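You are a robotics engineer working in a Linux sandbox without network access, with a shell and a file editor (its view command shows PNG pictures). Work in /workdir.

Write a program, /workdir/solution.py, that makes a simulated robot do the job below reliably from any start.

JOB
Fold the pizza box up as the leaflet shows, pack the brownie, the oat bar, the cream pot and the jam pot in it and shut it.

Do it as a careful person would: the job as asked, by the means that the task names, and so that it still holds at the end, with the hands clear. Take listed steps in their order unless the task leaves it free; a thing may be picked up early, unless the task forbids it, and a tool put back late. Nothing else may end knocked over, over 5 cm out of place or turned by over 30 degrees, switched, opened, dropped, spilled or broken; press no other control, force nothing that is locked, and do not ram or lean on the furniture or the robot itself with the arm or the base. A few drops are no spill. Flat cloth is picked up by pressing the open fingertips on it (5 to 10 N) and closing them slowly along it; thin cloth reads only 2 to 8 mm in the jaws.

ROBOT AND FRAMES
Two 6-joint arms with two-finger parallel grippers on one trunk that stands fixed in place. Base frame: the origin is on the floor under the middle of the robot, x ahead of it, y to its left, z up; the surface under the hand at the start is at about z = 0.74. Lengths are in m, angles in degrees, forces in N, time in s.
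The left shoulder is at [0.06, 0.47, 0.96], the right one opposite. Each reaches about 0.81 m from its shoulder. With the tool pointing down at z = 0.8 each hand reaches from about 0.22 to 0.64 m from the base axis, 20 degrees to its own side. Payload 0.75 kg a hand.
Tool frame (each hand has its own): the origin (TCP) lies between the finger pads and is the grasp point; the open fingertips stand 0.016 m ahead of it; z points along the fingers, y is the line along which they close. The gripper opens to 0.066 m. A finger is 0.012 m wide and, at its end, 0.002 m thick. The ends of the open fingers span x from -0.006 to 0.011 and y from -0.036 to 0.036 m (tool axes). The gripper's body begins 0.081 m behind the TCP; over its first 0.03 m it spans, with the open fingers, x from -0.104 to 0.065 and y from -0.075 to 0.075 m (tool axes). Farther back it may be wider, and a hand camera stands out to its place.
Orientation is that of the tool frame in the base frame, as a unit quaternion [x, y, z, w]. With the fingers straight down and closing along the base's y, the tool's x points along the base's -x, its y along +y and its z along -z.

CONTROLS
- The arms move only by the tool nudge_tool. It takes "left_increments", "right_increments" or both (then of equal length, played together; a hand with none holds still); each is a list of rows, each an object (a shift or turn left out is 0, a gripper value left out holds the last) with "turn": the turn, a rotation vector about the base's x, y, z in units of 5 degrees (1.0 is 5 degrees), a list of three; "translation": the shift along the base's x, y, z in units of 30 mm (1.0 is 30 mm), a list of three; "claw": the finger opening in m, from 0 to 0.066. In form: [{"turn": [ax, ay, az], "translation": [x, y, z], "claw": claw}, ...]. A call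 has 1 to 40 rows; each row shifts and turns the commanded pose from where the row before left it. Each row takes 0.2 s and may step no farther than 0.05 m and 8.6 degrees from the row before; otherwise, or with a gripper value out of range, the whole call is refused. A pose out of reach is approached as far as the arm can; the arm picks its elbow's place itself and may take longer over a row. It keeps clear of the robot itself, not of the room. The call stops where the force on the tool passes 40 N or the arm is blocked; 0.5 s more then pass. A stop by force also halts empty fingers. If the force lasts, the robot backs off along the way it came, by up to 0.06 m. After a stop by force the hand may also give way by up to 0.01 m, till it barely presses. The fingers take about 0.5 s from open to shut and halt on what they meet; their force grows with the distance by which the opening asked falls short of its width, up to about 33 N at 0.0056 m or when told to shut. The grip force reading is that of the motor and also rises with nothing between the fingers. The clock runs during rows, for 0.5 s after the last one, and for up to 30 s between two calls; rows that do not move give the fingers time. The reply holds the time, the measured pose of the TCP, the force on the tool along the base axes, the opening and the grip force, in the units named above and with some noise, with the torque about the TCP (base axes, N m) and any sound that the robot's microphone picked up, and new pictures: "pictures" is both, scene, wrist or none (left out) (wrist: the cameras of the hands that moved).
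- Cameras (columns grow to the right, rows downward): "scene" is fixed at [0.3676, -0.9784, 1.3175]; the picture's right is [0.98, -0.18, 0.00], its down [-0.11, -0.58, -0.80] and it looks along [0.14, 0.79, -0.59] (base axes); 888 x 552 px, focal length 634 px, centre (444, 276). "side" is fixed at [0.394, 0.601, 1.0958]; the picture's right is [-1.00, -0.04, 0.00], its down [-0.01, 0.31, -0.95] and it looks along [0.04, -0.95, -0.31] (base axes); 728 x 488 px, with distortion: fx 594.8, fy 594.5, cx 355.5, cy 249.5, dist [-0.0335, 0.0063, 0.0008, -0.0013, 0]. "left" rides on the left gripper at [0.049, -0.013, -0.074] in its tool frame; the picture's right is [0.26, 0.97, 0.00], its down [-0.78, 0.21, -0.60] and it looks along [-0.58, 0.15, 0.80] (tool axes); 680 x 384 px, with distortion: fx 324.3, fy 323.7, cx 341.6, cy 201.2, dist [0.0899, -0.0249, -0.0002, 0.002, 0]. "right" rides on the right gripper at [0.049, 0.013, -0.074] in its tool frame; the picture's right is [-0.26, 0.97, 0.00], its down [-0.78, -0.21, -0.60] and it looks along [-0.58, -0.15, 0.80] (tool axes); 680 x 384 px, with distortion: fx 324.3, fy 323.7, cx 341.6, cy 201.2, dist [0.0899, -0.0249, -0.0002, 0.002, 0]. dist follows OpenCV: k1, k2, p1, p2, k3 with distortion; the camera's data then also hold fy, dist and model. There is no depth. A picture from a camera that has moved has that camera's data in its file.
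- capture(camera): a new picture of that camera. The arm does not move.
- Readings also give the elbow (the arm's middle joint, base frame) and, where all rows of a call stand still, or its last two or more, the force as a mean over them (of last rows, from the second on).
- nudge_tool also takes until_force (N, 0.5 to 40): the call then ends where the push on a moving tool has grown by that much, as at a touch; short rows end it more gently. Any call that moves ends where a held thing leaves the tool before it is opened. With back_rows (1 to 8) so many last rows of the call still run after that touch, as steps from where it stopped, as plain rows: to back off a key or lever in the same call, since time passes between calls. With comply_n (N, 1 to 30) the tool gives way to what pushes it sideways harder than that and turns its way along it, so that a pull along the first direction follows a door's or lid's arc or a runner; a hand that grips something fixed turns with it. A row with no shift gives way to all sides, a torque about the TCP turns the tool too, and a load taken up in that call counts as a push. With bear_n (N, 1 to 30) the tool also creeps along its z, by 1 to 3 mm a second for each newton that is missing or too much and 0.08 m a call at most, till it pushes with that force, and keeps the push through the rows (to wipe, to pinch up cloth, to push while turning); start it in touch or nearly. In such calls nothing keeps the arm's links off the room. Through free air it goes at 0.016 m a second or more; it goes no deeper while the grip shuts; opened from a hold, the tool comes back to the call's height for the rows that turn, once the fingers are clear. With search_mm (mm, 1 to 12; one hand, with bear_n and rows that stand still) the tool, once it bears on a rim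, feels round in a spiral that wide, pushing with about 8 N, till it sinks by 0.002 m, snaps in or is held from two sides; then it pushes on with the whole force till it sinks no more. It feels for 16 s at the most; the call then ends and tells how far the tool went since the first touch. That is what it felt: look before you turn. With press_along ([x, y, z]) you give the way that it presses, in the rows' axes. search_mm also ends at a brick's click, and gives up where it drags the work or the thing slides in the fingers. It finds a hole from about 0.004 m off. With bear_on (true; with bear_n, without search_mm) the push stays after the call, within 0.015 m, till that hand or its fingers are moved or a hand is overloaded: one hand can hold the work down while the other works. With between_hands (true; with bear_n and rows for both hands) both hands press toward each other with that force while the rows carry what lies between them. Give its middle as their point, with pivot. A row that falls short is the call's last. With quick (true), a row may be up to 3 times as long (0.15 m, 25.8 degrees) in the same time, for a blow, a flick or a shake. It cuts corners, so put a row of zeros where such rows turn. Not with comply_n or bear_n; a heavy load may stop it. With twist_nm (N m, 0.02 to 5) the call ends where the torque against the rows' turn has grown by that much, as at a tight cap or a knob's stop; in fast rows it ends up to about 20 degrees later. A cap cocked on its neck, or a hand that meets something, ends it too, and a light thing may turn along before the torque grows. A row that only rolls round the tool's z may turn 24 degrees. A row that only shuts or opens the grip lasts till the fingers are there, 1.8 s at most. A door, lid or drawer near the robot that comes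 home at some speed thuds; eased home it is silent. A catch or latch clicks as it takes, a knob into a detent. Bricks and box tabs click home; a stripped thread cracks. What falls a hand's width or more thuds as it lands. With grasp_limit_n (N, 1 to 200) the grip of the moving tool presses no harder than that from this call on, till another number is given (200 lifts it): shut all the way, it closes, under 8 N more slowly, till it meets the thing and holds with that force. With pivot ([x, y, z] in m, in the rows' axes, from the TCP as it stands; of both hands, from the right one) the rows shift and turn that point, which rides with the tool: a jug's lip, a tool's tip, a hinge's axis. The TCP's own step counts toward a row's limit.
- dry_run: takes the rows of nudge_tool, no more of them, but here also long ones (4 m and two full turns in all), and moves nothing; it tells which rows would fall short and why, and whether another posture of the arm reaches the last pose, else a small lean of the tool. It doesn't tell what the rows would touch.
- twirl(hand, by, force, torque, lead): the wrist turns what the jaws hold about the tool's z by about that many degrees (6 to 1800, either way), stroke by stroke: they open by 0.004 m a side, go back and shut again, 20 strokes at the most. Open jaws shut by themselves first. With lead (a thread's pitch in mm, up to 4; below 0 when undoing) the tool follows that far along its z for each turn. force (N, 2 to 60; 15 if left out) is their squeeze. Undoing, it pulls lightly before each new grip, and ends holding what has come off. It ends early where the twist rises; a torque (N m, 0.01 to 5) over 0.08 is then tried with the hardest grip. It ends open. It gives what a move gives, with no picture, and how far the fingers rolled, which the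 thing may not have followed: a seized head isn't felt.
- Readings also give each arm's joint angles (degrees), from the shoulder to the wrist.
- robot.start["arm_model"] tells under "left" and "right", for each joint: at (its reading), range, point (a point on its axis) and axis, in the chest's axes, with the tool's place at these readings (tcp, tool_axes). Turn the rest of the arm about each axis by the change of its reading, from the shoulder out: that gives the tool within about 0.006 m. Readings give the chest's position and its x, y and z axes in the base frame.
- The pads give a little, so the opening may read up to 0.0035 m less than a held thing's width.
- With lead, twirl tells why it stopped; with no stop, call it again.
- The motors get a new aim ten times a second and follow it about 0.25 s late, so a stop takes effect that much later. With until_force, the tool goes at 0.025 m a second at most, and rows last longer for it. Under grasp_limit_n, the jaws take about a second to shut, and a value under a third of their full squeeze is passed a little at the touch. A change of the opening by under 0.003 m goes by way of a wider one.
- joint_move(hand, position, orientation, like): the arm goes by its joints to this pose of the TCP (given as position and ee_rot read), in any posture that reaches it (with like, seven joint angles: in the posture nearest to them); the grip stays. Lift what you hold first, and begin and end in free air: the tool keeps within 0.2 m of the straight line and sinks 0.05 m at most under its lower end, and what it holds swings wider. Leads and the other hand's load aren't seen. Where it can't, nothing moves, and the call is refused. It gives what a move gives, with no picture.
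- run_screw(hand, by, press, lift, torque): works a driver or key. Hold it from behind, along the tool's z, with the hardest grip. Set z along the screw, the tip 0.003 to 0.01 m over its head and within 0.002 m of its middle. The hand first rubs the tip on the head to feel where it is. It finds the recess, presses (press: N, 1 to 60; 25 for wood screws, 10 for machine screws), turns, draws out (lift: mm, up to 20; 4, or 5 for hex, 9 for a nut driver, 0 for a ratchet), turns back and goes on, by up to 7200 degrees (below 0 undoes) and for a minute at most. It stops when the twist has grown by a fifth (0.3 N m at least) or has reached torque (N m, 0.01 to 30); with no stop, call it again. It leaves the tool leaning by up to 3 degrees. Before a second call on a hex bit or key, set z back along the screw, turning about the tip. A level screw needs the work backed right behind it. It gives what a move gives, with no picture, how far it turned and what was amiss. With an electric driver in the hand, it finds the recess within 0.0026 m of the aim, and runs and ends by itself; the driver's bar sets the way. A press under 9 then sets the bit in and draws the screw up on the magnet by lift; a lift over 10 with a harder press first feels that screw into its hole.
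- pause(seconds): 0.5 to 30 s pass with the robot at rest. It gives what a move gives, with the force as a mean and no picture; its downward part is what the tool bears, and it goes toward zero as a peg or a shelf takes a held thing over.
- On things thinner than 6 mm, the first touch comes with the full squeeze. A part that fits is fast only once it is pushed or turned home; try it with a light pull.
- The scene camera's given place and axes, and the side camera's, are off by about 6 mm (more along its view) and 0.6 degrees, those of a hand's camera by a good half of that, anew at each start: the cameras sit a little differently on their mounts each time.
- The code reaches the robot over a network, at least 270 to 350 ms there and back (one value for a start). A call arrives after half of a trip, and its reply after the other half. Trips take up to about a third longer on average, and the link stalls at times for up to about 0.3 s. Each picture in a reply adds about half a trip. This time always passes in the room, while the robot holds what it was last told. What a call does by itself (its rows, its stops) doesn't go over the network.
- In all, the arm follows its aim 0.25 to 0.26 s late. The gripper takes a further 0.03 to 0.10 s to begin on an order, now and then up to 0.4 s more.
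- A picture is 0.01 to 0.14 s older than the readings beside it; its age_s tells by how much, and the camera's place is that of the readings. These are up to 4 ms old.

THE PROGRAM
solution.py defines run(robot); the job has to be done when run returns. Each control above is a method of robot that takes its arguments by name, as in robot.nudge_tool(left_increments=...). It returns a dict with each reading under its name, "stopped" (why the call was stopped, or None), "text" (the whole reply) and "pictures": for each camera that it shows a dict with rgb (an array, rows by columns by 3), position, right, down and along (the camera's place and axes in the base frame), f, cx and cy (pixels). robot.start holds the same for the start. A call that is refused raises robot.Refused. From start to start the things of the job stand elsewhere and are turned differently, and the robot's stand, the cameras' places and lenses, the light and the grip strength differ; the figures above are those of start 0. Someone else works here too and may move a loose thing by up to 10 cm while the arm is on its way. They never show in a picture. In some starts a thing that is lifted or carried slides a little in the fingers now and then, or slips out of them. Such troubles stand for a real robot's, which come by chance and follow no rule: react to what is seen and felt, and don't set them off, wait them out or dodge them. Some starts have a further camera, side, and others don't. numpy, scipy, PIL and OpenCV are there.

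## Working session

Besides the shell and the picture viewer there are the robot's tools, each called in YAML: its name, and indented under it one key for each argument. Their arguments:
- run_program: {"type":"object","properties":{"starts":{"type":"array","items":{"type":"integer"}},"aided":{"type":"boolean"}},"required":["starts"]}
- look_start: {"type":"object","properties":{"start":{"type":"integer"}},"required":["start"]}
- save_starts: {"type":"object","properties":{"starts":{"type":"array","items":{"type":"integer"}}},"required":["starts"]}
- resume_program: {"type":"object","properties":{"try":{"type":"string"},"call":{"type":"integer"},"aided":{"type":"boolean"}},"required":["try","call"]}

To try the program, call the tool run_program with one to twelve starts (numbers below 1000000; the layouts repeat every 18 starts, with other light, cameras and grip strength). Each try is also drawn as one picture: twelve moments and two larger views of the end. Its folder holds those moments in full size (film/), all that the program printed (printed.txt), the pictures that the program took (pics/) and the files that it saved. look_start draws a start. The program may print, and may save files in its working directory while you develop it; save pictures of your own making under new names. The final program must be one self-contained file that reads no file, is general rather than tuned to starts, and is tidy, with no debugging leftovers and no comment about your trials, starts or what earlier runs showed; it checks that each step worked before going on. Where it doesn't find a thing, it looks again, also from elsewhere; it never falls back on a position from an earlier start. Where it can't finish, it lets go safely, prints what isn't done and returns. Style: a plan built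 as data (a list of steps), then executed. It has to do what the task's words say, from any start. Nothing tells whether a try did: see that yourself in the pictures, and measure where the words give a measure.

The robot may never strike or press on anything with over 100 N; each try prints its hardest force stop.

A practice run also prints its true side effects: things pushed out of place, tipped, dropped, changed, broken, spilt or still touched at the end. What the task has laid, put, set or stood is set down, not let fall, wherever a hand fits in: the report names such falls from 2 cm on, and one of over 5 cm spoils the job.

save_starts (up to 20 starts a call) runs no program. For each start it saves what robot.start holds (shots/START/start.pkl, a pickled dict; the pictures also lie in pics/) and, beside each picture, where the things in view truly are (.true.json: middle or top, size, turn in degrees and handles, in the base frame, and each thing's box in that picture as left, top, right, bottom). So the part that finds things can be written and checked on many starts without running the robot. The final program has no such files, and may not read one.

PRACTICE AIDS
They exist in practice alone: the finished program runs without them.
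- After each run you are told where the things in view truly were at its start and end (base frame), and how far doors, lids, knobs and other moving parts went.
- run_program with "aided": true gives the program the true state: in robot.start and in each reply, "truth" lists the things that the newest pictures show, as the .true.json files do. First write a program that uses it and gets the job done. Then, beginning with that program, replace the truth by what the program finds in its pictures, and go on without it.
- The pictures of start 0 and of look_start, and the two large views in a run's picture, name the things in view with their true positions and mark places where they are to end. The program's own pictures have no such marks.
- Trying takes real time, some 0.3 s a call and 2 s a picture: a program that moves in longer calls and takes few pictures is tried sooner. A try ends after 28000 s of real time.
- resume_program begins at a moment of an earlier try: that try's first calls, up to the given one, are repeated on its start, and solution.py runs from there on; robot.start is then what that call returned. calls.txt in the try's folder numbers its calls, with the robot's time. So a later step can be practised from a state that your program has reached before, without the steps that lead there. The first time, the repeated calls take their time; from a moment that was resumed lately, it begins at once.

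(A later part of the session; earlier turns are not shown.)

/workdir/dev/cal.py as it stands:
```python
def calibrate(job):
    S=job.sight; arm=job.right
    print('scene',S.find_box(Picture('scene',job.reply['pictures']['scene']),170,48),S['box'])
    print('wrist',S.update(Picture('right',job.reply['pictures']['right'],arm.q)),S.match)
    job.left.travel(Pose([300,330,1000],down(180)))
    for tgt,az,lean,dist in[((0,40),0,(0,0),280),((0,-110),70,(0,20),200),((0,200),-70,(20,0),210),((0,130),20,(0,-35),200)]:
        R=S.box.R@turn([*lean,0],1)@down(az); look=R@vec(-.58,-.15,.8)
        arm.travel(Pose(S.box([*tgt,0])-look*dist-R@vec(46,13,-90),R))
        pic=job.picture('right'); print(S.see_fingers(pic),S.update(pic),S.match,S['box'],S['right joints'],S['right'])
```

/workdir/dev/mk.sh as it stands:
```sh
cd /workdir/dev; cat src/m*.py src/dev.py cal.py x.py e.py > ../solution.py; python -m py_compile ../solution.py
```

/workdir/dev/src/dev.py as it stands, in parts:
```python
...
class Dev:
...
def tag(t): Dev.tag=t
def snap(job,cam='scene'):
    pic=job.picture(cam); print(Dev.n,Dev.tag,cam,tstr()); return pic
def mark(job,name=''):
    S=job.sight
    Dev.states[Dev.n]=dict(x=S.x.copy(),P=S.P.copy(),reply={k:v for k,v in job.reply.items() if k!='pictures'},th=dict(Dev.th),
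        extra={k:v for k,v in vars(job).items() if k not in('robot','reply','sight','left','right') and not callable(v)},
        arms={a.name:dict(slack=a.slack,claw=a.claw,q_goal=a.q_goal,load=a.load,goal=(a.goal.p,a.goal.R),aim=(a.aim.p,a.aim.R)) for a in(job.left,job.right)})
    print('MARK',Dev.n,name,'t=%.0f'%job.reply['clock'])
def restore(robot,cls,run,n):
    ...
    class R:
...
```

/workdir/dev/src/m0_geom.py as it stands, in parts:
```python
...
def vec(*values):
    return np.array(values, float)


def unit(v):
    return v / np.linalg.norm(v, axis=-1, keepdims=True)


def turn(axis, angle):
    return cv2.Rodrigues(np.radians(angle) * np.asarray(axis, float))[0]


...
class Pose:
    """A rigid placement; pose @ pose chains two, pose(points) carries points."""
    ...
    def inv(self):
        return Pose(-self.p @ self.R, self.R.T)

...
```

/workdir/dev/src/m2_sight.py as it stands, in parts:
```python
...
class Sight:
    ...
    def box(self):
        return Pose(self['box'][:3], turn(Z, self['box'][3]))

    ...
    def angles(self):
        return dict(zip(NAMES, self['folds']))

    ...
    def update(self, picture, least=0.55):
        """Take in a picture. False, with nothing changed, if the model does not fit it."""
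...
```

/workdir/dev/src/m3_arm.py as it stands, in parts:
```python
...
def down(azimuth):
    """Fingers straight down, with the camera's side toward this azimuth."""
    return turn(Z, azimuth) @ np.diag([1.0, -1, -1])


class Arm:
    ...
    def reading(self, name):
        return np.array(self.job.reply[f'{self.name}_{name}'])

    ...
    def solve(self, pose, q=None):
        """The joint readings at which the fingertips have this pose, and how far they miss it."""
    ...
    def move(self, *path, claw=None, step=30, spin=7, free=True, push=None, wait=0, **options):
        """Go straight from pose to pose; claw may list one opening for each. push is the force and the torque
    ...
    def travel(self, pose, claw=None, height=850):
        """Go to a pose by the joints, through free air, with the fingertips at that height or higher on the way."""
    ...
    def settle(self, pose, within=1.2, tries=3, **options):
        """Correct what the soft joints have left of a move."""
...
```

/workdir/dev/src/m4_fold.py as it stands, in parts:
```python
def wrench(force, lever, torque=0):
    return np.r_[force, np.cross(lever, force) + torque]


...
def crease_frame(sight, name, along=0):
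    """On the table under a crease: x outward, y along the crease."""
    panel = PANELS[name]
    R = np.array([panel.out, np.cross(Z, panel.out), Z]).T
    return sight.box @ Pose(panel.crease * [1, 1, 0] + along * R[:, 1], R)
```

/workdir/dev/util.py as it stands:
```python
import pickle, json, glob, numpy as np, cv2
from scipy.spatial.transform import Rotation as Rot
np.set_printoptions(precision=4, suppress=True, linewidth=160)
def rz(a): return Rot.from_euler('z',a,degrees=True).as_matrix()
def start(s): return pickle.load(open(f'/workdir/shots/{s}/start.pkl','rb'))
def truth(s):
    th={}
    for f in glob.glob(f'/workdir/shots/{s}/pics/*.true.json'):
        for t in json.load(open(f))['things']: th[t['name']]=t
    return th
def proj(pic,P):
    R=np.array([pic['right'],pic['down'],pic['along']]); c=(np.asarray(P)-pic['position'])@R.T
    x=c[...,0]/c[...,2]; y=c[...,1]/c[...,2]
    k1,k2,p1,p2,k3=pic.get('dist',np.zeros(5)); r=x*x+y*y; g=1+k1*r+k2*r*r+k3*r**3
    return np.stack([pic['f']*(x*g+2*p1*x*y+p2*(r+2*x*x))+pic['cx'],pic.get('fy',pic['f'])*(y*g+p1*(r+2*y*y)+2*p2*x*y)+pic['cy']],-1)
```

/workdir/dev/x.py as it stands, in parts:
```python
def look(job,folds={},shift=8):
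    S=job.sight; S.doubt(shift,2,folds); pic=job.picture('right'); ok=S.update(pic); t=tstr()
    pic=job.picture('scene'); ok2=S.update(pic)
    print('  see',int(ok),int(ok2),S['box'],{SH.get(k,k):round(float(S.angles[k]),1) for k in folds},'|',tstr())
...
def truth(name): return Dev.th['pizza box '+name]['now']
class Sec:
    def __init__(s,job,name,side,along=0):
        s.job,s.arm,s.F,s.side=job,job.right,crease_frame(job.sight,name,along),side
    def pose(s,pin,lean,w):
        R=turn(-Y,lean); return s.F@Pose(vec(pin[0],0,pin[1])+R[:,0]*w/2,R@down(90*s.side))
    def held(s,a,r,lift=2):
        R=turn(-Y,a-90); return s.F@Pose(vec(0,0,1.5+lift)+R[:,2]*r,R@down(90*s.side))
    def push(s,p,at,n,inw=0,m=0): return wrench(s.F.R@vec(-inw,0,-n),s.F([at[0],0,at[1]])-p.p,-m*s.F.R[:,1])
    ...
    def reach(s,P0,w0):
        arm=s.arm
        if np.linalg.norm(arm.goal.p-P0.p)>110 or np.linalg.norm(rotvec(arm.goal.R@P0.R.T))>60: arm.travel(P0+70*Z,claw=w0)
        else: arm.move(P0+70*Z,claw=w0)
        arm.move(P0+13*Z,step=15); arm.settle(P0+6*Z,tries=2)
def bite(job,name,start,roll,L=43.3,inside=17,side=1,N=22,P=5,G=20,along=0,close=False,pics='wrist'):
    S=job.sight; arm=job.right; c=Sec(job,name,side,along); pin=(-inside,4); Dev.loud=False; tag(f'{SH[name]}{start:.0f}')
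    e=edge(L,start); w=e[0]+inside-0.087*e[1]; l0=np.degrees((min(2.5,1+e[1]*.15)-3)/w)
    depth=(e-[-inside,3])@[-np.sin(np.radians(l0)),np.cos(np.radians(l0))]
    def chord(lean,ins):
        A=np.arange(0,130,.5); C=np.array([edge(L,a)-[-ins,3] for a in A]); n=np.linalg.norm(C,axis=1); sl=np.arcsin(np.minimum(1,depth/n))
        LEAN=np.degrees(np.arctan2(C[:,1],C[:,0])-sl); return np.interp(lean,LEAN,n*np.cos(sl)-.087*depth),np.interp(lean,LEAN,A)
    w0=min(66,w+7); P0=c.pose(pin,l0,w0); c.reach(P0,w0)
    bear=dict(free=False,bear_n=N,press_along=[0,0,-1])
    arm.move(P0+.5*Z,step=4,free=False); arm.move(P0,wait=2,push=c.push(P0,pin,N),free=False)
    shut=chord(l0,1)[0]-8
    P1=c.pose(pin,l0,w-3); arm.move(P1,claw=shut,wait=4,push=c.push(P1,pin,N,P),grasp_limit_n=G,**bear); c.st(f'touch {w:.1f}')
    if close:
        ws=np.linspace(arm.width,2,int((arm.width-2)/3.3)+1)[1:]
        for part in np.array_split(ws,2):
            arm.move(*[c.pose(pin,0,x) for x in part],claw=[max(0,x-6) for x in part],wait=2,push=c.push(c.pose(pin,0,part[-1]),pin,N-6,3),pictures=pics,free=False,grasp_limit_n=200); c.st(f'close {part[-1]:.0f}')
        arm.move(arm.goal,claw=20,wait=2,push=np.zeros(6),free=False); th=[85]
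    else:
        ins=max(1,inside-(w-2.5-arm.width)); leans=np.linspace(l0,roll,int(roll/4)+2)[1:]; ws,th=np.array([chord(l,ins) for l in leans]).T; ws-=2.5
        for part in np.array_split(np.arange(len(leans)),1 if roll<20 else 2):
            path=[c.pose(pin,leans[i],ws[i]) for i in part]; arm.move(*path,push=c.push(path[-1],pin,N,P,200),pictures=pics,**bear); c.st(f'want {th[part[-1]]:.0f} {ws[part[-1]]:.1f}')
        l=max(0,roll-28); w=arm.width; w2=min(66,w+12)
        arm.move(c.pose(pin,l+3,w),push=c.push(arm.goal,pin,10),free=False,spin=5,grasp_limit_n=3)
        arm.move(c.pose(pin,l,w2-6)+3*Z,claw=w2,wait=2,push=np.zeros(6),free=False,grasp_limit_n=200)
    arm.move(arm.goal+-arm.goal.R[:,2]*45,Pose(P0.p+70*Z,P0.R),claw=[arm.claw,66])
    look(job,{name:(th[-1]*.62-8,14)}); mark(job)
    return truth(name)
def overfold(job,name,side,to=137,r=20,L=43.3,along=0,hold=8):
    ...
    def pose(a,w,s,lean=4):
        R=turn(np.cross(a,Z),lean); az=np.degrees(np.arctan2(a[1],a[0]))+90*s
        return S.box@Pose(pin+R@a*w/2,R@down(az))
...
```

View /workdir/start0/pics/000_scene.png

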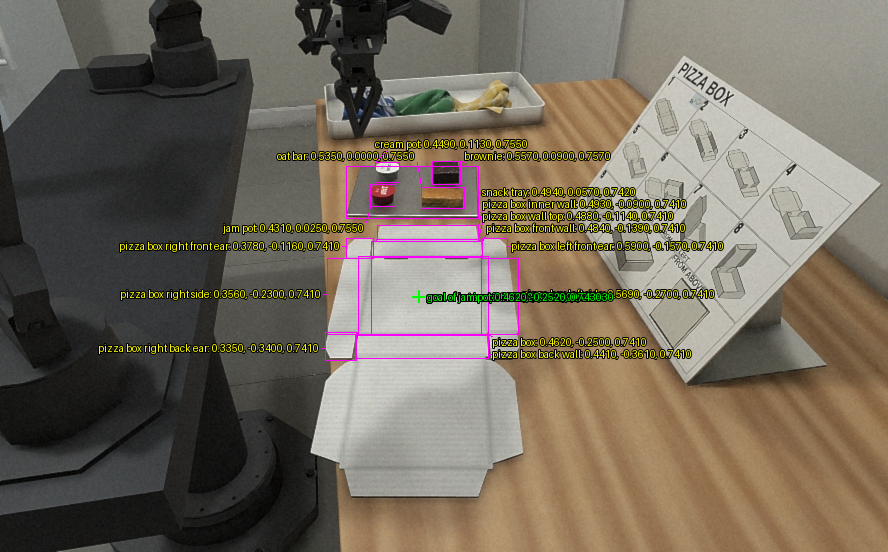

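View /workdir/runs/026_start0/film/11_563s.png

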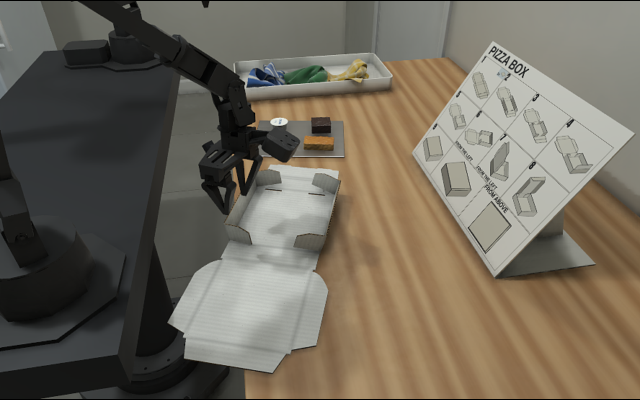

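```bash
cd /workdir/dev; cat >> x.py <<'E'

def drag(job,xy,N=12):
    S=job.sight; arm=job.right; tag('drag'); d=vec(*xy,S.box.p[2])-S.box.p
    P0=S.box@Pose(vec(0,40,4),down(0)); arm.travel(P0+70*Z,claw=66); arm.move(P0+13*Z,step=15); arm.settle(P0+6*Z,tries=1)
    arm.move(P0+.5*Z,step=4,free=False); arm.move(P0,wait=2,push=wrench(-N*Z,0*Z),free=False)
    arm.move(P0+d,step=6,push=wrench(N*(.5*unit(d)-Z),0*Z),free=False,wait=1); arm.move(arm.goal+3*Z,push=np.zeros(6),free=False); arm.move(arm.goal+110*Z)
    S.x[S.index['box'][:2]]+=d[:2]; look(job); mark(job)
def shove(job,name,xy,yaw,side=1):
    S=job.sight; arm=job.right; c=Sec(job,name,side); a=S.angles[name]; tag('shove')
    P=c.held(a,25); arm.travel(P+60*Z,claw=30); arm.move(P,step=10); arm.settle(P); arm.move(arm.goal,claw=0,wait=3,free=False)
    B=Pose([*xy,S.box.p[2]],turn(Z,yaw)); arm.move(B@S.box.inv()@P,step=8,spin=3,free=False,wait=2); arm.move(arm.goal,claw=30,wait=3,free=False); arm.move(arm.goal+70*Z,claw=66)
    S.x[S.index['box'][[0,1,3]]]=*xy,yaw; look(job,{name:(a,3)}); mark(job)
def hooklook(job,a):
    look(job,{'wall top':(a/2,7),'inner wall':(a/2,7),'front wall':(job.sight.angles['front wall'],2)})
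E
python - <<'E'
s=open('/workdir/dev/x.py').read()
s=s.replace("    look(job,{name:(th[-1]*.62-8,14)}); mark(job)\n    return truth(name)","    if name=='wall top':\n        snap(job); hooklook(job,truth('wall top')+truth('inner wall')); mark(job); return truth('wall top')+truth('inner wall')\n    snap(job); look(job,{name:(truth(name),5)}); mark(job)\n    return truth(name)")
s=s.replace("s.job,s.arm,s.F,s.side=job,job.right,crease_frame(job.sight,name,along),side","s.job,s.arm,s.F,s.side=job,job.right,crease_frame(job.sight,name,along),side\n        if name=='wall top': s.F=s.F@Pose(3.5*X)")
open('/workdir/dev/x.py','w').write(s)
E
cat > e.py <<'E'

def main(robot):
    job=restore(robot,Cell,'026',248)
    shove(job,'right side',(445,-275),172)
    S=job.sight
    for side in(1,-1): print(side,job.right.solve(Sec(job,'wall top',side).pose((-16,4),0,66)),job.right.solve(Sec(job,'wall top',side).pose((-16,4),42,56)))
    side=min((1,-1),key=lambda s:abs(job.right.solve(Sec(job,'wall top',s).pose((-16,4),20,66))[0][5]))
    a=bite(job,'wall top',0,30,L=44.2,inside=16,side=side)
    a=bite(job,'wall top',a,45,L=44.2,inside=16,side=side)
    a=bite(job,'wall top',a,45,L=44.2,inside=16,side=side)
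E
sh mk.sh
```

```text
(no output)
```

resume_program:
  try: "026_start0"
  call: 248
  aided: true

```text
start 0: the program ran to its end; ended at 643 s after 50 calls; force stops 0; side effects: none; picture: runs/027_start0/film.png
truly, at the start (base frame, m): pizza box middle [0.462, -0.25, 0.741], turned 169.0 degrees; brownie middle [0.557, 0.09, 0.757], turned -98.0 degrees; pizza box inside top [0.462, -0.252, 0.743], turned 169.0 degrees; oat bar middle [0.535, 0.0, 0.755], turned -15.0 degrees; cream pot middle [0.449, 0.113, 0.755], turned -102.0 degrees; jam pot middle [0.431, 0.025, 0.755], turned -102.0 degrees; pizza box right side middle [0.356, -0.23, 0.741], turned to 0.0 degrees (shut 90.0, open 0.0); pizza box right front ear middle [0.378, -0.116, 0.741], turned to -0.0 degrees (shut 90.0, open 0.0); pizza box front wall middle [0.484, -0.139, 0.741], turned to -0.0 degrees (shut 90.0, open 0.0); pizza box wall top middle [0.488, -0.114, 0.741], turned to 0.0 degrees (shut 90.0, open 0.0); pizza box right back ear middle [0.335, -0.34, 0.741], turned to 0.0 degrees (shut 90.0, open 0.0); pizza box back wall middle [0.441, -0.361, 0.741], turned to -0.0 degrees (shut 90.0, open 0.0); pizza box inner wall middle [0.493, -0.09, 0.741], turned to 0.0 degrees (shut 90.0, open 0.0); snack tray middle [0.494, 0.057, 0.742], turned -102.0 degrees; pizza box left side middle [0.569, -0.27, 0.741], turned to 0.0 degrees (shut 90.0, open 0.0); pizza box left front ear middle [0.59, -0.157, 0.741], turned to -0.0 degrees (shut 90.0, open 0.0)
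truly, at the end (base frame, m): pizza box middle [0.433, -0.317, 0.742], turned 171.0 degrees; brownie middle [0.557, 0.09, 0.757], turned -98.0 degrees; pizza box inside top [0.433, -0.319, 0.743], turned 171.0 degrees; oat bar middle [0.535, 0.0, 0.755], turned -15.0 degrees; cream pot middle [0.449, 0.113, 0.755], turned -102.0 degrees; jam pot middle [0.431, 0.025, 0.755], turned -102.0 degrees; pizza box inner wall middle [0.457, -0.156, 0.742], turned to -0.6 degrees (shut 90.0, open 0.0); pizza box wall top middle [0.454, -0.18, 0.742], turned to 0.6 degrees (shut 90.0, open 0.0); pizza box front wall middle [0.45, -0.205, 0.742], turned to -0.1 degrees (shut 90.0, open 0.0); pizza box left front ear middle [0.513, -0.234, 0.769], turned to 78.8 degrees (shut 90.0, open 0.0); pizza box right front ear middle [0.384, -0.213, 0.767], turned to 74.3 degrees (shut 90.0, open 0.0); pizza box left side middle [0.524, -0.331, 0.762], turned to 74.4 degrees (shut 90.0, open 0.0); pizza box right side middle [0.344, -0.303, 0.763], turned to 81.8 degrees (shut 90.0, open 0.0); snack tray middle [0.494, 0.057, 0.742], turned -102.0 degrees; pizza box left back ear middle [0.488, -0.421, 0.768], turned to 75.2 degrees (shut 90.0, open 0.0); pizza box right back ear middle [0.353, -0.4, 0.766], turned to 75.4 degrees (shut 90.0, open 0.0)
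truly, parts that move: pizza box right side turns from 90 (shut) to 0 (open) degrees: 0 at the start, 0 to 100.8 on the way, 81.8 at the end; pizza box right front ear turns from 90 (shut) to 0 (open) degrees: -0 at the start, -5.8 to 132.5 on the way, 74.3 at the end; pizza box front wall turns from 90 (shut) to 0 (open) degrees: -0 at the start, -2.7 to 0.5 on the way, -0.1 at the end; pizza box wall top turns from 90 (shut) to 0 (open) degrees: 0 at the start, -0.1 to 13.1 on the way, 0.6 at the end; pizza box right back ear turns from 90 (shut) to 0 (open) degrees: 0 at the start, -6.1 to 130 on the way, 75.4 at the end; pizza box back wall turns from 90 (shut) to 0 (open) degrees: -0 at the start, -0.1 to 0.6 on the way, 0 at the end; pizza box inner wall turns from 90 (shut) to 0 (open) degrees: 0 at the start, -0.6 to 13.7 on the way, -0.6 at the end; pizza box left side turns from 90 (shut) to 0 (open) degrees: 0 at the start, 0 to 93.6 on the way, 74.4 at the end
 -0.9 -2.6] dr=[-0.1 -0.4 -0. ] F=[ 0. -0. -5.] T=[-2.  1.  0.] w=65.9 g=0.1   
  see 1 1 [ 444.9 -273.4  740.3  171.6] {'RS': 81.3} | IW=1 LBE=76 LFE=79 LS=74 RBE=76 RFE=75 RS=82 WT=1 box=[ 446. -273.] 171.0 tilt=0
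MARK 256  t=579
1 (array([41. , 52.6, 64.4, -1.6, 63.5, 49.7]), np.float64(0.0004676183986859504)) (array([ 27.3,  40.7,  98.3,  69. ,  36.3, -22.5]), np.float64(0.0002976950620294231))
-1 (array([  41.6,   51.7,   66.2,   -1.6,   62.5, -129.7]), np.float64(0.000430629339764351)) (array([  27.8,   40. ,   99.8,   70.4,   35.6, -174.2]), np.float64(102.86397468557954))
262 WT0 touch 60.2 in(-18.9,3.7) out(40.3,2.1) F=[14. 16.] w=59.2 g=18 
263 WT0 want 22 58.2 in(-11.0,3.8) out(33.7,15.3) F=[ 8. 18.] w=46.2 g=9 IW=9 LBE=76 LFE=79 LS=74 RBE=76 RFE=74 RS=82 WT=9 box=[ 442. -282.] 171.0 tilt=0
264 WT0 want 44 55.3 in(-9.4,4.0) out(21.1,21.5) F=[ 8. 21.] w=35.2 g=0 LBE=76 LFE=79 LS=74 RBE=76 RFE=74 RS=82 WT=1 box=[ 443. -281.] 171.0 tilt=0
268 WT0 scene LBE=76 LFE=79 LS=74 RBE=76 RFE=74 RS=82 WT=1 box=[ 443. -284.] 171.0 tilt=0
  see 1 1 [ 443.5 -283.3  740.3  171.6] {'WT': 0.6, 'IW': -0.4, 'FW': 0.6} | LBE=76 LFE=79 LS=74 RBE=76 RFE=74 RS=82 WT=1 box=[ 443. -284.] 171.0 tilt=0
MARK 270  t=600
276 WT1 touch 60.1 in(-16.4,3.5) out(38.3,1.9) F=[13. 17.] w=54.8 g=19 
277 WT1 want 31 53.0 in(-10.9,3.9) out(32.0,21.1) F=[11. 20.] w=46.2 g=10 IW=14 LBE=75 LFE=79 LS=74 RBE=76 RFE=74 RS=82 WT=13 box=[ 439. -291.] 171.0 tilt=0
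278 WT1 want 60 48.8 in(-10.4,4.4) out(16.7,32.3) F=[ 9. 24.] w=38.9 g=0 LBE=75 LFE=79 LS=74 RBE=76 RFE=74 RS=82 WT=1 box=[ 439. -294.] 171.0 tilt=0
282 WT1 scene LBE=75 LFE=79 LS=74 RBE=76 RFE=74 RS=82 box=[ 437. -301.] 171.0 tilt=0
  see 1 1 [ 437.6 -300.4  740.3  171.6] {'WT': -0.6, 'IW': -0.9, 'FW': 0.9} | LBE=75 LFE=79 LS=74 RBE=76 RFE=74 RS=82 box=[ 437. -301.] 171.0 tilt=0
MARK 284  t=621
290 WT0 touch 60.2 in(-15.6,3.7) out(39.2,2.3) F=[10. 17.] w=54.8 g=20 
291 WT0 want 30 53.1 in(-9.7,3.7) out(26.6,18.5) F=[ 9. 16.] w=39.2 g=0 IW=-1 LBE=75 LFE=79 LS=74 RBE=75 RFE=74 RS=82 WT=1 box=[ 434. -310.] 171.0 tilt=0
292 WT0 want 59 49.0 in(-9.6,4.4) out(14.9,29.1) F=[ 7. 25.] w=34.8 g=0 IW=-1 LBE=75 LFE=79 LS=74 RBE=75 RFE=74 RS=82 WT=1 box=[ 434. -310.] 171.0 tilt=0
296 WT0 scene IW=-1 LBE=75 LFE=79 LS=74 RBE=75 RFE=74 RS=82 WT=1 box=[ 433. -317.] 171.0 tilt=0
  see 1 1 [ 433.8 -316.2  740.3  171.7] {'WT': -0.7, 'IW': -1.2, 'FW': 0.9} | IW=-1 LBE=75 LFE=79 LS=74 RBE=75 RFE=74 RS=82 WT=1 box=[ 433. -317.] 171.0 tilt=0
MARK 298  t=641
```

```bash
cd /workdir/dev; python v.py 27 2 680 263:r 264:r 277:r 278:r && echo ok
```

```text
ok
```

View /workdir/dev/a.png

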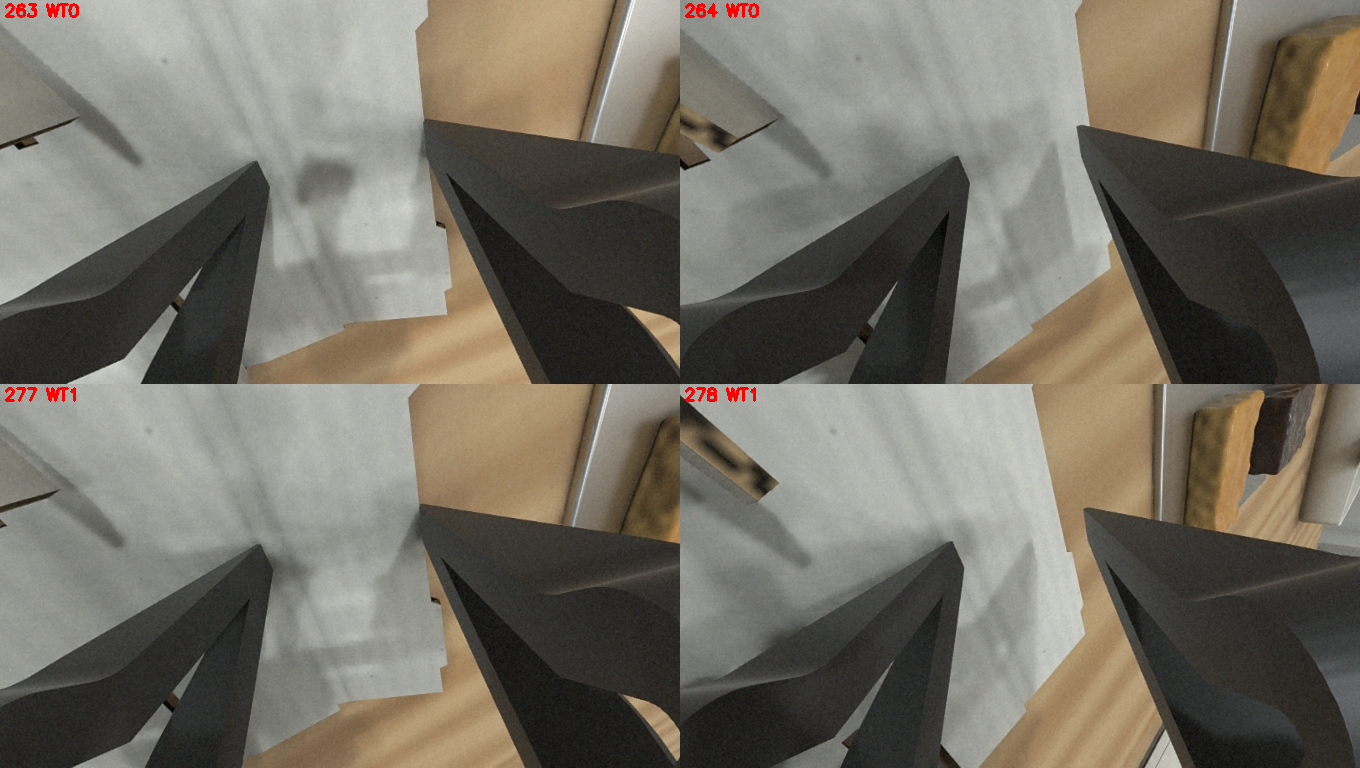

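```bash
cd /workdir; for r in 019 020 021 022 023 024 025; do echo == $r; grep -v "^  see\|MARK" runs/${r}_start0/printed.txt | cut -c1-190 | tail -22; done; python -c "import mujoco" 2>&1 | tail -1
```

```text
== 019
   want 41.0 54.9 19
31 LS0 r p=[-91.7   0.8  11.9] d=[ 2.3  0.8 -3.5] dr=[ 0.3  0.1 -0.2] F=[-5. -1. 26.] T=[ 3. -4. -2.] w=37.0 g=0.1   LS=1 box=[ 452. -249.] 169.0 tilt=0
   want 58.0 51.8 22
32 LS0 r p=[-89.1   0.1  16.9] d=[ 0.2  0.1 -2.8] dr=[-0.3  0.4  0.3] F=[-9. -1. 18.] T=[-1. -0.  1.] w=36.3 g=0.0   LS=1 box=[ 452. -249.] 169.0 tilt=0
43 RS0 r p=[102.   -0.9   1.6] d=[-0.5 -0.9 -0.1] dr=[-0.3  0.5 -0.3] F=[ 1. -0.  5.] T=[-1.  4. -1.] w=65.9 g=0.0 stopped in row 4 (right hand): the force on the tool passed its limit at 42
44 RS0 r p=[99.9  2.8  1.8] d=[1.3 2.8 0. ] dr=[ 0.3 -0.1  0.5] F=[ 8. -0. 20.] T=[-1.  6.  1.] w=59.2 g=16.4   
   want w 60.3
   want 17.0 57.7 19
45 RS0 r p=[98.9  2.5  8. ] d=[1.  2.5 0. ] dr=[-0.4  0.5  0.4] F=[14.  7. 31.] T=[ 1. 10.  1.] w=58.5 g=16.9   LS=1 RBE=1 RS=17 box=[ 446. -250.] 170.0 tilt=0
   want 31.0 56.3 22
46 RS0 r p=[98.3  2.3 13. ] d=[2.4 2.3 0.3] dr=[-0.4 -0.4  0.2] F=[15.  3. 32.] T=[1. 4. 1.] w=52.2 g=15.6   LS=1 RBE=1 RS=30 box=[ 448. -250.] 170.0 tilt=0
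   want 44.0 54.3 24
47 RS0 r p=[94.9  1.6 13.6] d=[ 1.9  1.6 -2.9] dr=[-0.1 -0.4 -0.3] F=[12.  3. 29.] T=[ 1.  2. -1.] w=37.7 g=0.0   LS=1 RBE=1 RS=11 box=[ 452. -251.] 170.0 tilt=0
57 RS11 r p=[101.2  -1.4   2.3] d=[-0.8 -1.4 -0.1] dr=[-0.4  0.4 -0.1] F=[2. 1. 6.] T=[-0.  4. -0.] w=65.1 g=0.0 stopped in row 4 (right hand): the force on the tool passed its limit at 44 N
58 RS11 r p=[99.1  0.9  2.4] d=[1.1 0.9 0. ] dr=[ 0.  -0.1  0.2] F=[ 8. -2. 23.] T=[ 2.  2. -0.] w=52.5 g=15.7   
   want w 59.1
   want 32.0 55.2 20
59 RS11 r p=[97.1  0.8  9.5] d=[ 0.8  0.8 -0.2] dr=[-0.1  0.3  0.3] F=[15.  6. 32.] T=[1. 7. 0.] w=51.1 g=17.2   LS=1 RBE=1 RS=31 box=[ 467. -252.] 170.0 tilt=0
   want 50.0 52.4 23
60 RS11 r p=[95.1  0.6 13.3] d=[ 2.2  0.6 -1.6] dr=[-0.4 -0.1 -0.1] F=[15.  3. 28.] T=[1. 5. 0.] w=40.7 g=11.1   LS=1 RBE=1 RS=38 box=[ 473. -254.] 169.0 tilt=0
   want 67.0 48.7 26
61 RS11 r p=[90.4  0.3 17.4] d=[ 2.2  0.3 -1.3] dr=[-0.2 -0.5 -0.2] F=[17.  7. 30.] T=[ 0.  1. -0.] w=39.6 g=13.1   LS=1 RBE=1 RS=51 box=[ 475. -254.] 169.0 tilt=0
== 020
l0=-2.5 G=14 N=20 P=5: pin(-15.0,3.1) out(50.9,1.1) F=[ 4. 22.] w=65.9 g=0 | pin(-17.5,3.4) out(38.7,1.2) F=[ 7. 14.] w=56.2 g=13 | pin(-17.1,3.3) out(30.5,9.9) F=[-2. 25.] w=48.1 g=0  box=[
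l0=-3.5 G=14 N=20 P=5: pin(-16.1,4.0) out(49.3,0.5) F=[ 1. 23.] w=65.5 g=0 | pin(-13.6,3.4) out(37.7,0.5) F=[ 7. 16.] w=51.4 g=10 | pin(-13.7,3.4) out(36.1,10.5) F=[11. 25.] w=50.3 g=6 LS=14
l0=-4.5 G=14 N=20 P=5: pin(-15.9,5.0) out(49.0,0.5) F=[ 6. 27.] w=65.1 g=0 | pin(-9.9,3.8) out(40.0,0.8) F=[14. 16.] w=50.0 g=4 | pin(-10.8,3.6) out(36.1,10.4) F=[12. 23.] w=47.4 g=0 LS=1 bo
l0=-2.5 G=8 N=20 P=2: pin(-16.5,3.2) out(49.3,0.5) F=[ 7. 19.] w=65.9 g=0 | pin(-19.1,3.4) out(39.3,0.8) F=[11. 13.] w=58.5 g=6 | pin(-18.2,3.2) out(30.6,9.8) F=[-3. 26.] w=49.2 g=2  box=[ 4
l0=-3.5 G=8 N=20 P=2: pin(-15.1,4.1) out(49.9,0.7) F=[-1. 23.] w=65.1 g=0 | pin(-15.4,3.4) out(43.1,0.5) F=[13. 13.] w=58.5 g=9 | pin(-15.7,3.4) out(32.4,10.0) F=[-3. 28.] w=48.5 g=1  box=[ 
l0=-2.5 G=20 N=20 P=5: pin(-16.8,3.4) out(48.2,0.7) F=[12. 26.] w=65.1 g=0 | pin(-16.2,3.6) out(37.1,1.0) F=[11. 17.] w=53.3 g=18 | pin(-15.3,3.5) out(34.5,10.1) F=[ 8. 24.] w=50.3 g=8 LS=14
l0=-3.5 G=20 N=20 P=5: pin(-16.3,3.9) out(48.7,0.3) F=[ 5. 25.] w=65.1 g=0 | pin(-12.6,3.6) out(37.3,0.8) F=[15. 16.] w=50.0 g=6 | pin(-12.6,3.5) out(34.3,10.2) F=[ 9. 24.] w=47.4 g=0  box=[
l0=-1.5 G=14 N=20 P=5: pin(-18.4,3.5) out(47.1,2.3) F=[10. 13.] w=65.5 g=0 | pin(-19.8,3.5) out(34.5,2.3) F=[ 9. 12.] w=54.4 g=13 | pin(-19.4,3.3) out(33.4,10.5) F=[ 3. 24.] w=53.3 g=11 LBE=
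l0=-3 G=11 N=14 P=2: pin(-14.6,3.4) out(51.2,0.5) F=[ 3. 16.] w=65.9 g=0 | pin(-17.0,3.6) out(40.7,0.9) F=[11. 10.] w=57.7 g=10 | pin(-15.9,3.4) out(32.4,10.0) F=[ 0. 21.] w=48.8 g=1 LBE=1 b
l0=-3 G=14 N=20 P=0: pin(-17.5,3.9) out(48.3,0.6) F=[ 6. 24.] w=65.9 g=0 | pin(-16.0,3.6) out(42.1,0.8) F=[11. 12.] w=58.1 g=11 | pin(-14.7,3.3) out(34.9,10.0) F=[-1. 26.] w=50.0 g=1 LBE=1 b
== 021
16 LS0 touch 60.3 pin(-22.4,3.5) out(37.1,0.7) F=[ 3. 19.] w=59.6 g=10 
17 LS0 want 27 44.7 pin(-16.2,3.8) out(18.8,17.8) F=[14. 22.] w=37.7 g=0 FW=1 LFE=1 box=[ 448. -249.] 170.0 tilt=0
18 LS0 want 46 41.1 pin(-15.5,4.8) out(9.8,28.0) F=[ 3. 27.] w=34.4 g=0 FW=1 LFE=1 box=[ 449. -249.] 170.0 tilt=0
29 LS0 touch 60.3 pin(-18.9,3.0) out(38.4,0.7) F=[ 8. 21.] w=57.3 g=3 
30 LS0 want 27 44.9 pin(-15.4,5.7) out(29.7,7.5) F=[-7.  1.] w=45.1 g=0 STOP FW=1 LBE=1 LFE=1 LS=1 box=[ 435. -249.] 170.0 tilt=0
31 LS0 want 49 41.0 pin(-11.0,5.0) out(12.9,29.2) F=[10. 23.] w=34.0 g=0 FW=1 LBE=1 LFE=1 LS=1 box=[ 435. -249.] 170.0 tilt=0
42 LS1 touch 60.2 pin(-14.2,2.9) out(44.3,0.0) F=[4. 6.] w=58.5 g=7 STOP 
43 LS1 want 28 44.8 pin(-12.9,3.6) out(22.1,17.8) F=[16. 23.] w=37.7 g=0 LBE=1 LFE=1 LS=2 box=[ 425. -249.] 171.0 tilt=0
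44 LS1 want 50 40.9 pin(-13.9,5.1) out(12.5,32.5) F=[ 5. 27.] w=38.1 g=0 LBE=1 LFE=1 LS=2 box=[ 425. -249.] 171.0 tilt=0
== 022
67 clamp r p=[128.6   0.3  41.6] d=[-1.8  0.3  5.6] dr=[0.2 0.9 1. ] F=[-0. -1.  2.] T=[ 1.  1. -1.] w=23.7 g=0.1   
68 clamp r p=[124.8   0.3  11. ] d=[-0.7  0.3 -0. ] dr=[0.  0.1 0. ] F=[5. 7. 7.] T=[ 1. -0. -0.] w=23.3 g=0.1   
69 clamp r p=[118.6  -3.7  11.1] d=[18.2 -3.7  0.1] dr=[-0.2  0.2  0.8] F=[-0.  2.  1.] T=[ 0. -1.  1.] w=23.3 g=0.0 stopped in row 4 (right hand): the force on the tool passed its limit at 
70 clamp r p=[105.6  -2.3   6.8] d=[-0.5 -2.3  1.4] dr=[-0.3  0.3  0.1] F=[3. 4. 6.] T=[0. 1. 1.] w=9.2 g=6.2   LS=1 RBE=1 RS=15 box=[ 490. -258.] 168.0 tilt=0
71 clamp r p=[99.  -1.5 19.3] d=[-0.9 -1.5  2.4] dr=[-0.4  0.3  0. ] F=[-2. -4.  0.] T=[-2.  3.  0.] w=2.2 g=33.6   LS=1 RBE=1 RS=40 box=[ 490. -258.] 168.0 tilt=0
72 to90 r p=[81.   0.1 29. ] d=[-5.5  0.1  6.5] dr=[-0.1  0.8 -0.4] F=[ 3.  6. 16.] T=[ 2.  4. -0.] w=1.9 g=33.3   LS=1 RBE=1 RS=86 box=[ 489. -258.] 168.0 tilt=0
73 to90 r p=[96.1 -1.  24. ] d=[-1.3 -1.   5. ] dr=[-0.4 -0.1 -0.4] F=[ 0. -0. 12.] T=[ 0.  2. -2.] w=1.9 g=33.1   
74 to90 r p=[95.9 -1.1 24.1] d=[-1.5 -1.1  5. ] dr=[-0.5  0.2 -0.3] F=[ 0. -0.  2.] T=[ 0.  0. -1.] w=24.1 g=0.1   LS=1 RBE=1 RS=43 box=[ 488. -259.] 168.0 tilt=0
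75 to90 r p=[101.6   2.8  13.5] d=[ 1.3  2.8 -3. ] dr=[ 0.6 -0.7 -0.1] F=[-1. -1.  2.] T=[-1. -2.  1.] w=24.1 g=0.2   
76 to90 r p=[99.3  3.5 16.1] d=[-1.   3.5 -0.5] dr=[ 0.6  0.5 -0.1] F=[-2.  0.  8.] T=[-2.  2.  0.] w=2.6 g=32.8   
77 to120 r p=[73.6  0.7 23. ] d=[-3.4  0.7  3.1] dr=[-0.1  0.6 -0.7] F=[3. 3. 9.] T=[2. 3. 1.] w=1.9 g=32.7   LS=1 RBE=1 RS=118 box=[ 485. -254.] 168.0 tilt=0
78 to120 r p=[87.2  0.8 25.1] d=[-1.   0.8  2.7] dr=[-0.  -0.3 -0.7] F=[-5. -3.  7.] T=[ 4. -0. -1.] w=1.9 g=33.0   
79 to120 r p=[88.   0.5 25. ] d=[-0.2  0.5  2.6] dr=[-0.2 -0.5 -0.7] F=[-1.  0.  0.] T=[1. 0. 0.] w=24.1 g=0.1   LS=1 RBE=1 RS=64 box=[ 487. -255.] 167.0 tilt=0
80 to120 r p=[98.2  4.5 14.1] d=[ 3.5  4.5 -6.5] dr=[ 0.9 -1.3 -1. ] F=[-2. -5. -4.] T=[ 1.  0. -1.] w=23.7 g=0.0   
81 to120 r p=[97.5  2.9 16.1] d=[ 2.7  2.9 -4.5] dr=[ 0.4 -0.7 -0.5] F=[-4. -4.  0.] T=[-0.  0. -1.] w=1.9 g=33.2   
82 to138 r p=[74.3  0.7 13.6] d=[ 1.9  0.7 -2.6] dr=[ 0.6 -0.5 -0.3] F=[9. 6. 4.] T=[-1.  4.  1.] w=1.9 g=32.8   LS=1 RBE=-1 RFE=-1 RS=136 box=[ 483. -250.] 168.0 tilt=0
83 to138 r p=[84.4  1.5 17.6] d=[ 2.2  1.5 -4.4] dr=[ 0.8 -1.3 -0.6] F=[-7. -5. -1.] T=[-2. -0. -1.] w=1.9 g=33.3   
84 to138 r p=[84.7  1.7 17.3] d=[ 2.5  1.7 -4.7] dr=[ 0.7 -1.1 -0.6] F=[-3. -3.  1.] T=[ 2. -1.  0.] w=24.1 g=0.0   LS=1 RBE=-1 RFE=-1 RS=76 box=[ 489. -253.] 167.0 tilt=0
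85 to138 r p=[94.8  3.9 15. ] d=[ 3.8  3.9 -6.9] dr=[ 1.  -1.7 -0.6] F=[-4. -6. -4.] T=[ 2. -0. -0.] w=23.7 g=0.1   
86 to138 r p=[94.4  3.2 17.1] d=[ 3.4  3.2 -4.9] dr=[ 0.8 -0.8 -0.4] F=[-4. -4.  0.] T=[ 1. -1. -1.] w=1.9 g=33.1   
87 to138 r p=[94.1  3.1 17.1] d=[ 3.1  3.1 -4.9] dr=[ 0.8 -0.8 -0.6] F=[-2. -2.  1.] T=[ 2. -1. -0.] w=23.7 g=0.2   
88 to138 r p=[107.4   1.8  72.2] d=[ 2.2  1.8 -8.1] dr=[ 0.9 -0.9 -0.3] F=[-2. -3. -3.] T=[-1.  1.  1.] w=23.7 g=0.0   
== 023
92  scene LS=1 RBE=-1 RFE=-1 RS=71 box=[ 479. -248.] 168.0 tilt=0
96 hold r p=[70.  -1.6 18.4] d=[-0.4 -1.6 -0.1] dr=[-0.2  0.4 -0.5] F=[8. 6. 5.] T=[1. 3. 1.] w=1.9 g=32.5   LS=1 RBE=-1 RFE=-1 RS=136 box=[ 479. -247.] 168.0 tilt=0
98 hold right LS=1 RBE=-3 RFE=-3 RS=136 box=[ 479. -247.] 168.0 tilt=0
99 hold r p=[89.7 -0.6 24.4] d=[ 1.2 -0.6 -1. ] dr=[ 0.1 -0.3  0.1] F=[-5. -5. -0.] T=[ 4. -1. -0.] w=1.9 g=32.8   
100 hold r p=[90.4 -1.3 24.5] d=[ 2.  -1.3 -0.9] dr=[-0.  -0.2  0.1] F=[ 1.  1. -1.] T=[-1.  1.  1.] w=30.0 g=0.0   LS=1 RBE=-1 RFE=-1 RS=81 box=[ 478. -247.] 168.0 tilt=0
105 hold scene LS=1 RBE=-1 RFE=-1 RS=81 box=[ 478. -247.] 168.0 tilt=0
110 flat r p=[64.  -0.8 23.6] d=[ 0.5 -0.8  0.8] dr=[-0.1  0.1 -0.7] F=[9. 5. 6.] T=[0. 4. 0.] w=1.9 g=32.7   LS=1 RBE=-3 RFE=-3 RS=138 box=[ 476. -247.] 168.0 tilt=0
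111 flat r p=[58.1 -1.9 14.6] d=[ 2.8 -1.9  1.9] dr=[-0.  -0.4 -0.3] F=[10.  5.  7.] T=[-0.  1. -1.] w=25.5 g=0.0   LS=1 RBE=-1 RFE=-1 RS=115 box=[ 495. -251.] 167.0 tilt=0
112 flat r p=[47.5 -2.8  9.4] d=[ 4.8 -2.8  1.5] dr=[-0.4 -1.1 -0.2] F=[-4. -5.  3.] T=[ 1. -2. -0.] w=33.3 g=0.1   LS=1 RBE=-1 RFE=-1 RS=88 box=[ 511. -253.] 166.0 tilt=0
113 flat r p=[41.5 -2.2  4.4] d=[ 3.9 -2.2  1.3] dr=[-0.4 -0.5  0.3] F=[-3. -5.  3.] T=[ 2. -1. -0.] w=37.7 g=0.0   LS=1 RBE=-1 RFE=-1 RS=81 box=[ 519. -256.] 165.0 tilt=0
114 flat r p=[41.  -2.1  4.2] d=[ 3.4 -2.1  1.1] dr=[-0.3 -0.   0.4] F=[-5. -7. 13.] T=[ 2.  2. -0.] w=38.5 g=0.1   LS=1 RBE=-1 RFE=-1 RS=81 box=[ 520. -256.] 165.0 tilt=0
115 flat r p=[76.9  1.2 27.5] d=[ 2.4  1.2 -5.2] dr=[ 0.4 -1.3  0.1] F=[-6. -6. -3.] T=[ 1. -1. -0.] w=38.5 g=0.0   LS=1 RBE=-1 RFE=-1 RS=79 box=[ 510. -254.] 166.0 tilt=0
120 flat scene LS=1 RBE=-1 RFE=-1 RS=78 box=[ 509. -254.] 166.0 tilt=0
== 024
98 hold right LS=1 RBE=-1 RFE=-1 RS=81 box=[ 478. -247.] 168.0 tilt=0
105 hold right LS=1 RBE=-1 RFE=-1 RS=81 box=[ 478. -247.] 168.0 tilt=0
115 pivot r p=[70.2  1.2 30.7] d=[0.2 1.2 0.6] dr=[ 0.1  0.4 -0.2] F=[ 4.  4. 18.] T=[ 1. -2.  2.] w=1.9 g=33.3   LS=1 RBE=-1 RFE=-1 RS=122 box=[ 476. -247.] 168.0 tilt=0
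116 pivot r p=[62.9  0.9 24.6] d=[1.7 0.9 1.9] dr=[ 0.1 -0.5 -0.3] F=[ 9.  7. 21.] T=[-1. -3. -0.] w=3.3 g=32.7   LS=1 RBE=-2 RFE=-2 RS=137 box=[ 476. -247.] 168.0 tilt=0
117 pivot r p=[60.5  0.9 22.3] d=[3.9 0.9 6.9] dr=[-0.  -0.9 -0.2] F=[13. 11. 28.] T=[-0. -4. -0.] w=4.1 g=32.9   LS=1 RBE=-9 RFE=-8 RS=142 box=[ 476. -246.] 168.0 tilt=0
118 pivot r p=[58.9  0.8 20.6] d=[ 4.3  0.8 10.6] dr=[-0.  -0.9 -0.2] F=[12. 11. 32.] T=[ 2. -9.  1.] w=4.4 g=32.4   LS=1 RBE=-17 RFE=-17 RS=145 box=[ 476. -246.] 168.0 tilt=0
119 pivot r p=[84.5  0.5 35.8] d=[0.8 0.5 1.4] dr=[ 0.  -0.4  0.1] F=[-4. -4.  3.] T=[ 3. -2.  0.] w=1.9 g=32.8   
120 pivot r p=[84.2  0.2 35.7] d=[0.5 0.2 1.3] dr=[-0.2 -0.3  0.1] F=[-2. -2.  0.] T=[ 1. -1.  0.] w=30.0 g=0.0   LS=1 RBE=-6 RFE=-6 RS=85 box=[ 478. -245.] 168.0 tilt=0
== 025
129 LS0 touch 60.3 in(-18.1,3.2) out(35.2,1.0) F=[12. 17.] w=53.3 g=19 
130 LS0 want 23 52.3 in(-19.0,3.5) out(30.9,17.4) F=[ 9. 27.] w=51.8 g=18 FW=1 LBE=1 LS=25 RBE=-6 RFE=-6 RS=84 box=[ 469. -245.] 168.0 tilt=0
141 LS8 touch 59.6 in(-11.4,3.1) out(28.9,2.1) F=[12. 17.] w=40.3 g=11 
142 LS8 want 32 40.4 in(-16.0,3.7) out(20.5,18.9) F=[ 7. 26.] w=39.6 g=12 LS=36 RBE=-6 RFE=-6 RS=84 box=[ 450. -244.] 169.0 tilt=0
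143 LS8 want 52 39.8 in(-16.3,5.0) out(12.6,31.6) F=[ 7. 27.] w=39.2 g=18 LS=56 RBE=-6 RFE=-6 RS=84 box=[ 450. -244.] 169.0 tilt=0
154 LS25 touch 48.3 in(-6.8,3.8) out(26.9,3.4) F=[10. 16.] w=33.7 g=16 
155 LS25 want 49 36.1 in(-8.9,3.8) out(22.1,16.8) F=[ 9. 26.] w=33.7 g=12 FW=1 LS=55 RBE=-6 RFE=-6 RS=84 box=[ 439. -244.] 169.0 tilt=0
156 LS25 want 68 35.5 in(-9.2,5.0) out(15.3,27.0) F=[ 5. 27.] w=32.9 g=11 FW=1 LS=75 RBE=-6 RFE=-6 RS=84 box=[ 439. -244.] 169.0 tilt=0
167 LS37 touch 37.1 in(-5.9,3.2) out(20.6,2.6) F=[ 1. 23.] w=26.6 g=3 
168 LS37 close 13 in(-3.9,3.0) out(4.2,3.0) F=[ 9. 16.] w=8.1 g=3 FW=1 LS=77 RBE=-6 RFE=-6 RS=84 box=[ 434. -244.] 170.0 tilt=0
169 LS37 close 2 in(-4.3,3.4) out(-2.4,3.4) F=[12. 14.] w=1.9 g=33 FW=1 LS=90 RBE=-6 RFE=-6 RS=84 box=[ 433. -244.] 170.0 tilt=0
179 LSover clamp in(7.4,30.7) out(9.2,30.2) F=[ 2. -1.] w=1.9 g=34 LS=74 RBE=-6 RFE=-6 RS=84 box=[ 422. -242.] 170.0 tilt=0
180 LSover over in(-11.9,27.2) out(-10.6,28.6) F=[1. 3.] w=1.9 g=34 LS=134 RBE=-6 RFE=-6 RS=84 box=[ 431. -247.] 170.0 tilt=1
```

```bash
cd /workdir/dev; cat > e.py <<'E'

def trial(job,side,N,sq,P,rolls,limit=None,bearing=False,holds=3,L=44.2,inside=16,l0=-2.2):
    S=job.sight; arm=job.right; c=Sec(job,'wall top',side); pin=(-inside,4); Dev.loud=False; tag(f'N{N} sq{sq} P{P}')
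    w=L+inside; P0=c.pose(pin,l0,66); c.reach(P0,66); B=S.box
    def st(t):
        now=c.F.inv()@arm.pose; y=now.R[:,1]*np.sign(now.R[0,1]); a,b=now.p-y*arm.width/2,now.p+y*arm.width/2
        u=c.F.inv()(np.array(Dev.th['pizza box wall top']['pivot'])*1000)[0]+3.5
        print(Dev.n,Dev.tag,t,f"in({a[0]-u:.1f},{a[2]:.1f}) out({b[0]-u:.1f},{b[2]:.1f}) u={u:.1f} F={(arm.reading('wrist_force')@c.F.R)[[0,2]].round()} w={arm.width:.1f} g={arm.reading('finger_force'):.0f}",truth('wall top'),truth('inner wall'))
    kw=dict(free=False,pictures='wrist'); 
    arm.move(P0+.5*Z,step=4,free=False); arm.move(P0,wait=2,push=c.push(P0,pin,N),**kw); st('press')
    if bearing: kw.update(bear_n=N,press_along=[0,0,-1])
    P1=c.pose(pin,l0,w-2); arm.move(P1,claw=w-sq,wait=3,push=c.push(P1,pin,N,P),**kw); st('squeeze')
    for r in rolls:
        P2=c.pose(pin,r,arm.width); arm.move(P2,push=c.push(P2,pin,N,P,100),spin=8,**kw); st(f'roll {r}')
    for i in range(holds): arm.move(arm.goal,wait=3,**kw); st('hold')
    arm.move(c.pose(pin,3,arm.width),push=c.push(arm.goal,pin,10),free=False); arm.move(arm.goal+4*Z,claw=66,push=np.zeros(6),free=False,wait=1); arm.move(P0+60*Z)
    snap(job); hooklook(job,truth('wall top')+truth('inner wall'))
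def main(robot):
    job=restore(robot,Cell,'027',256)
    trial(job,1,24,4,3,[3,8])
    trial(job,1,24,7,6,[3,8])
    trial(job,1,30,8,8,[3,8])
E
sh mk.sh
```

```text
(no output)
```

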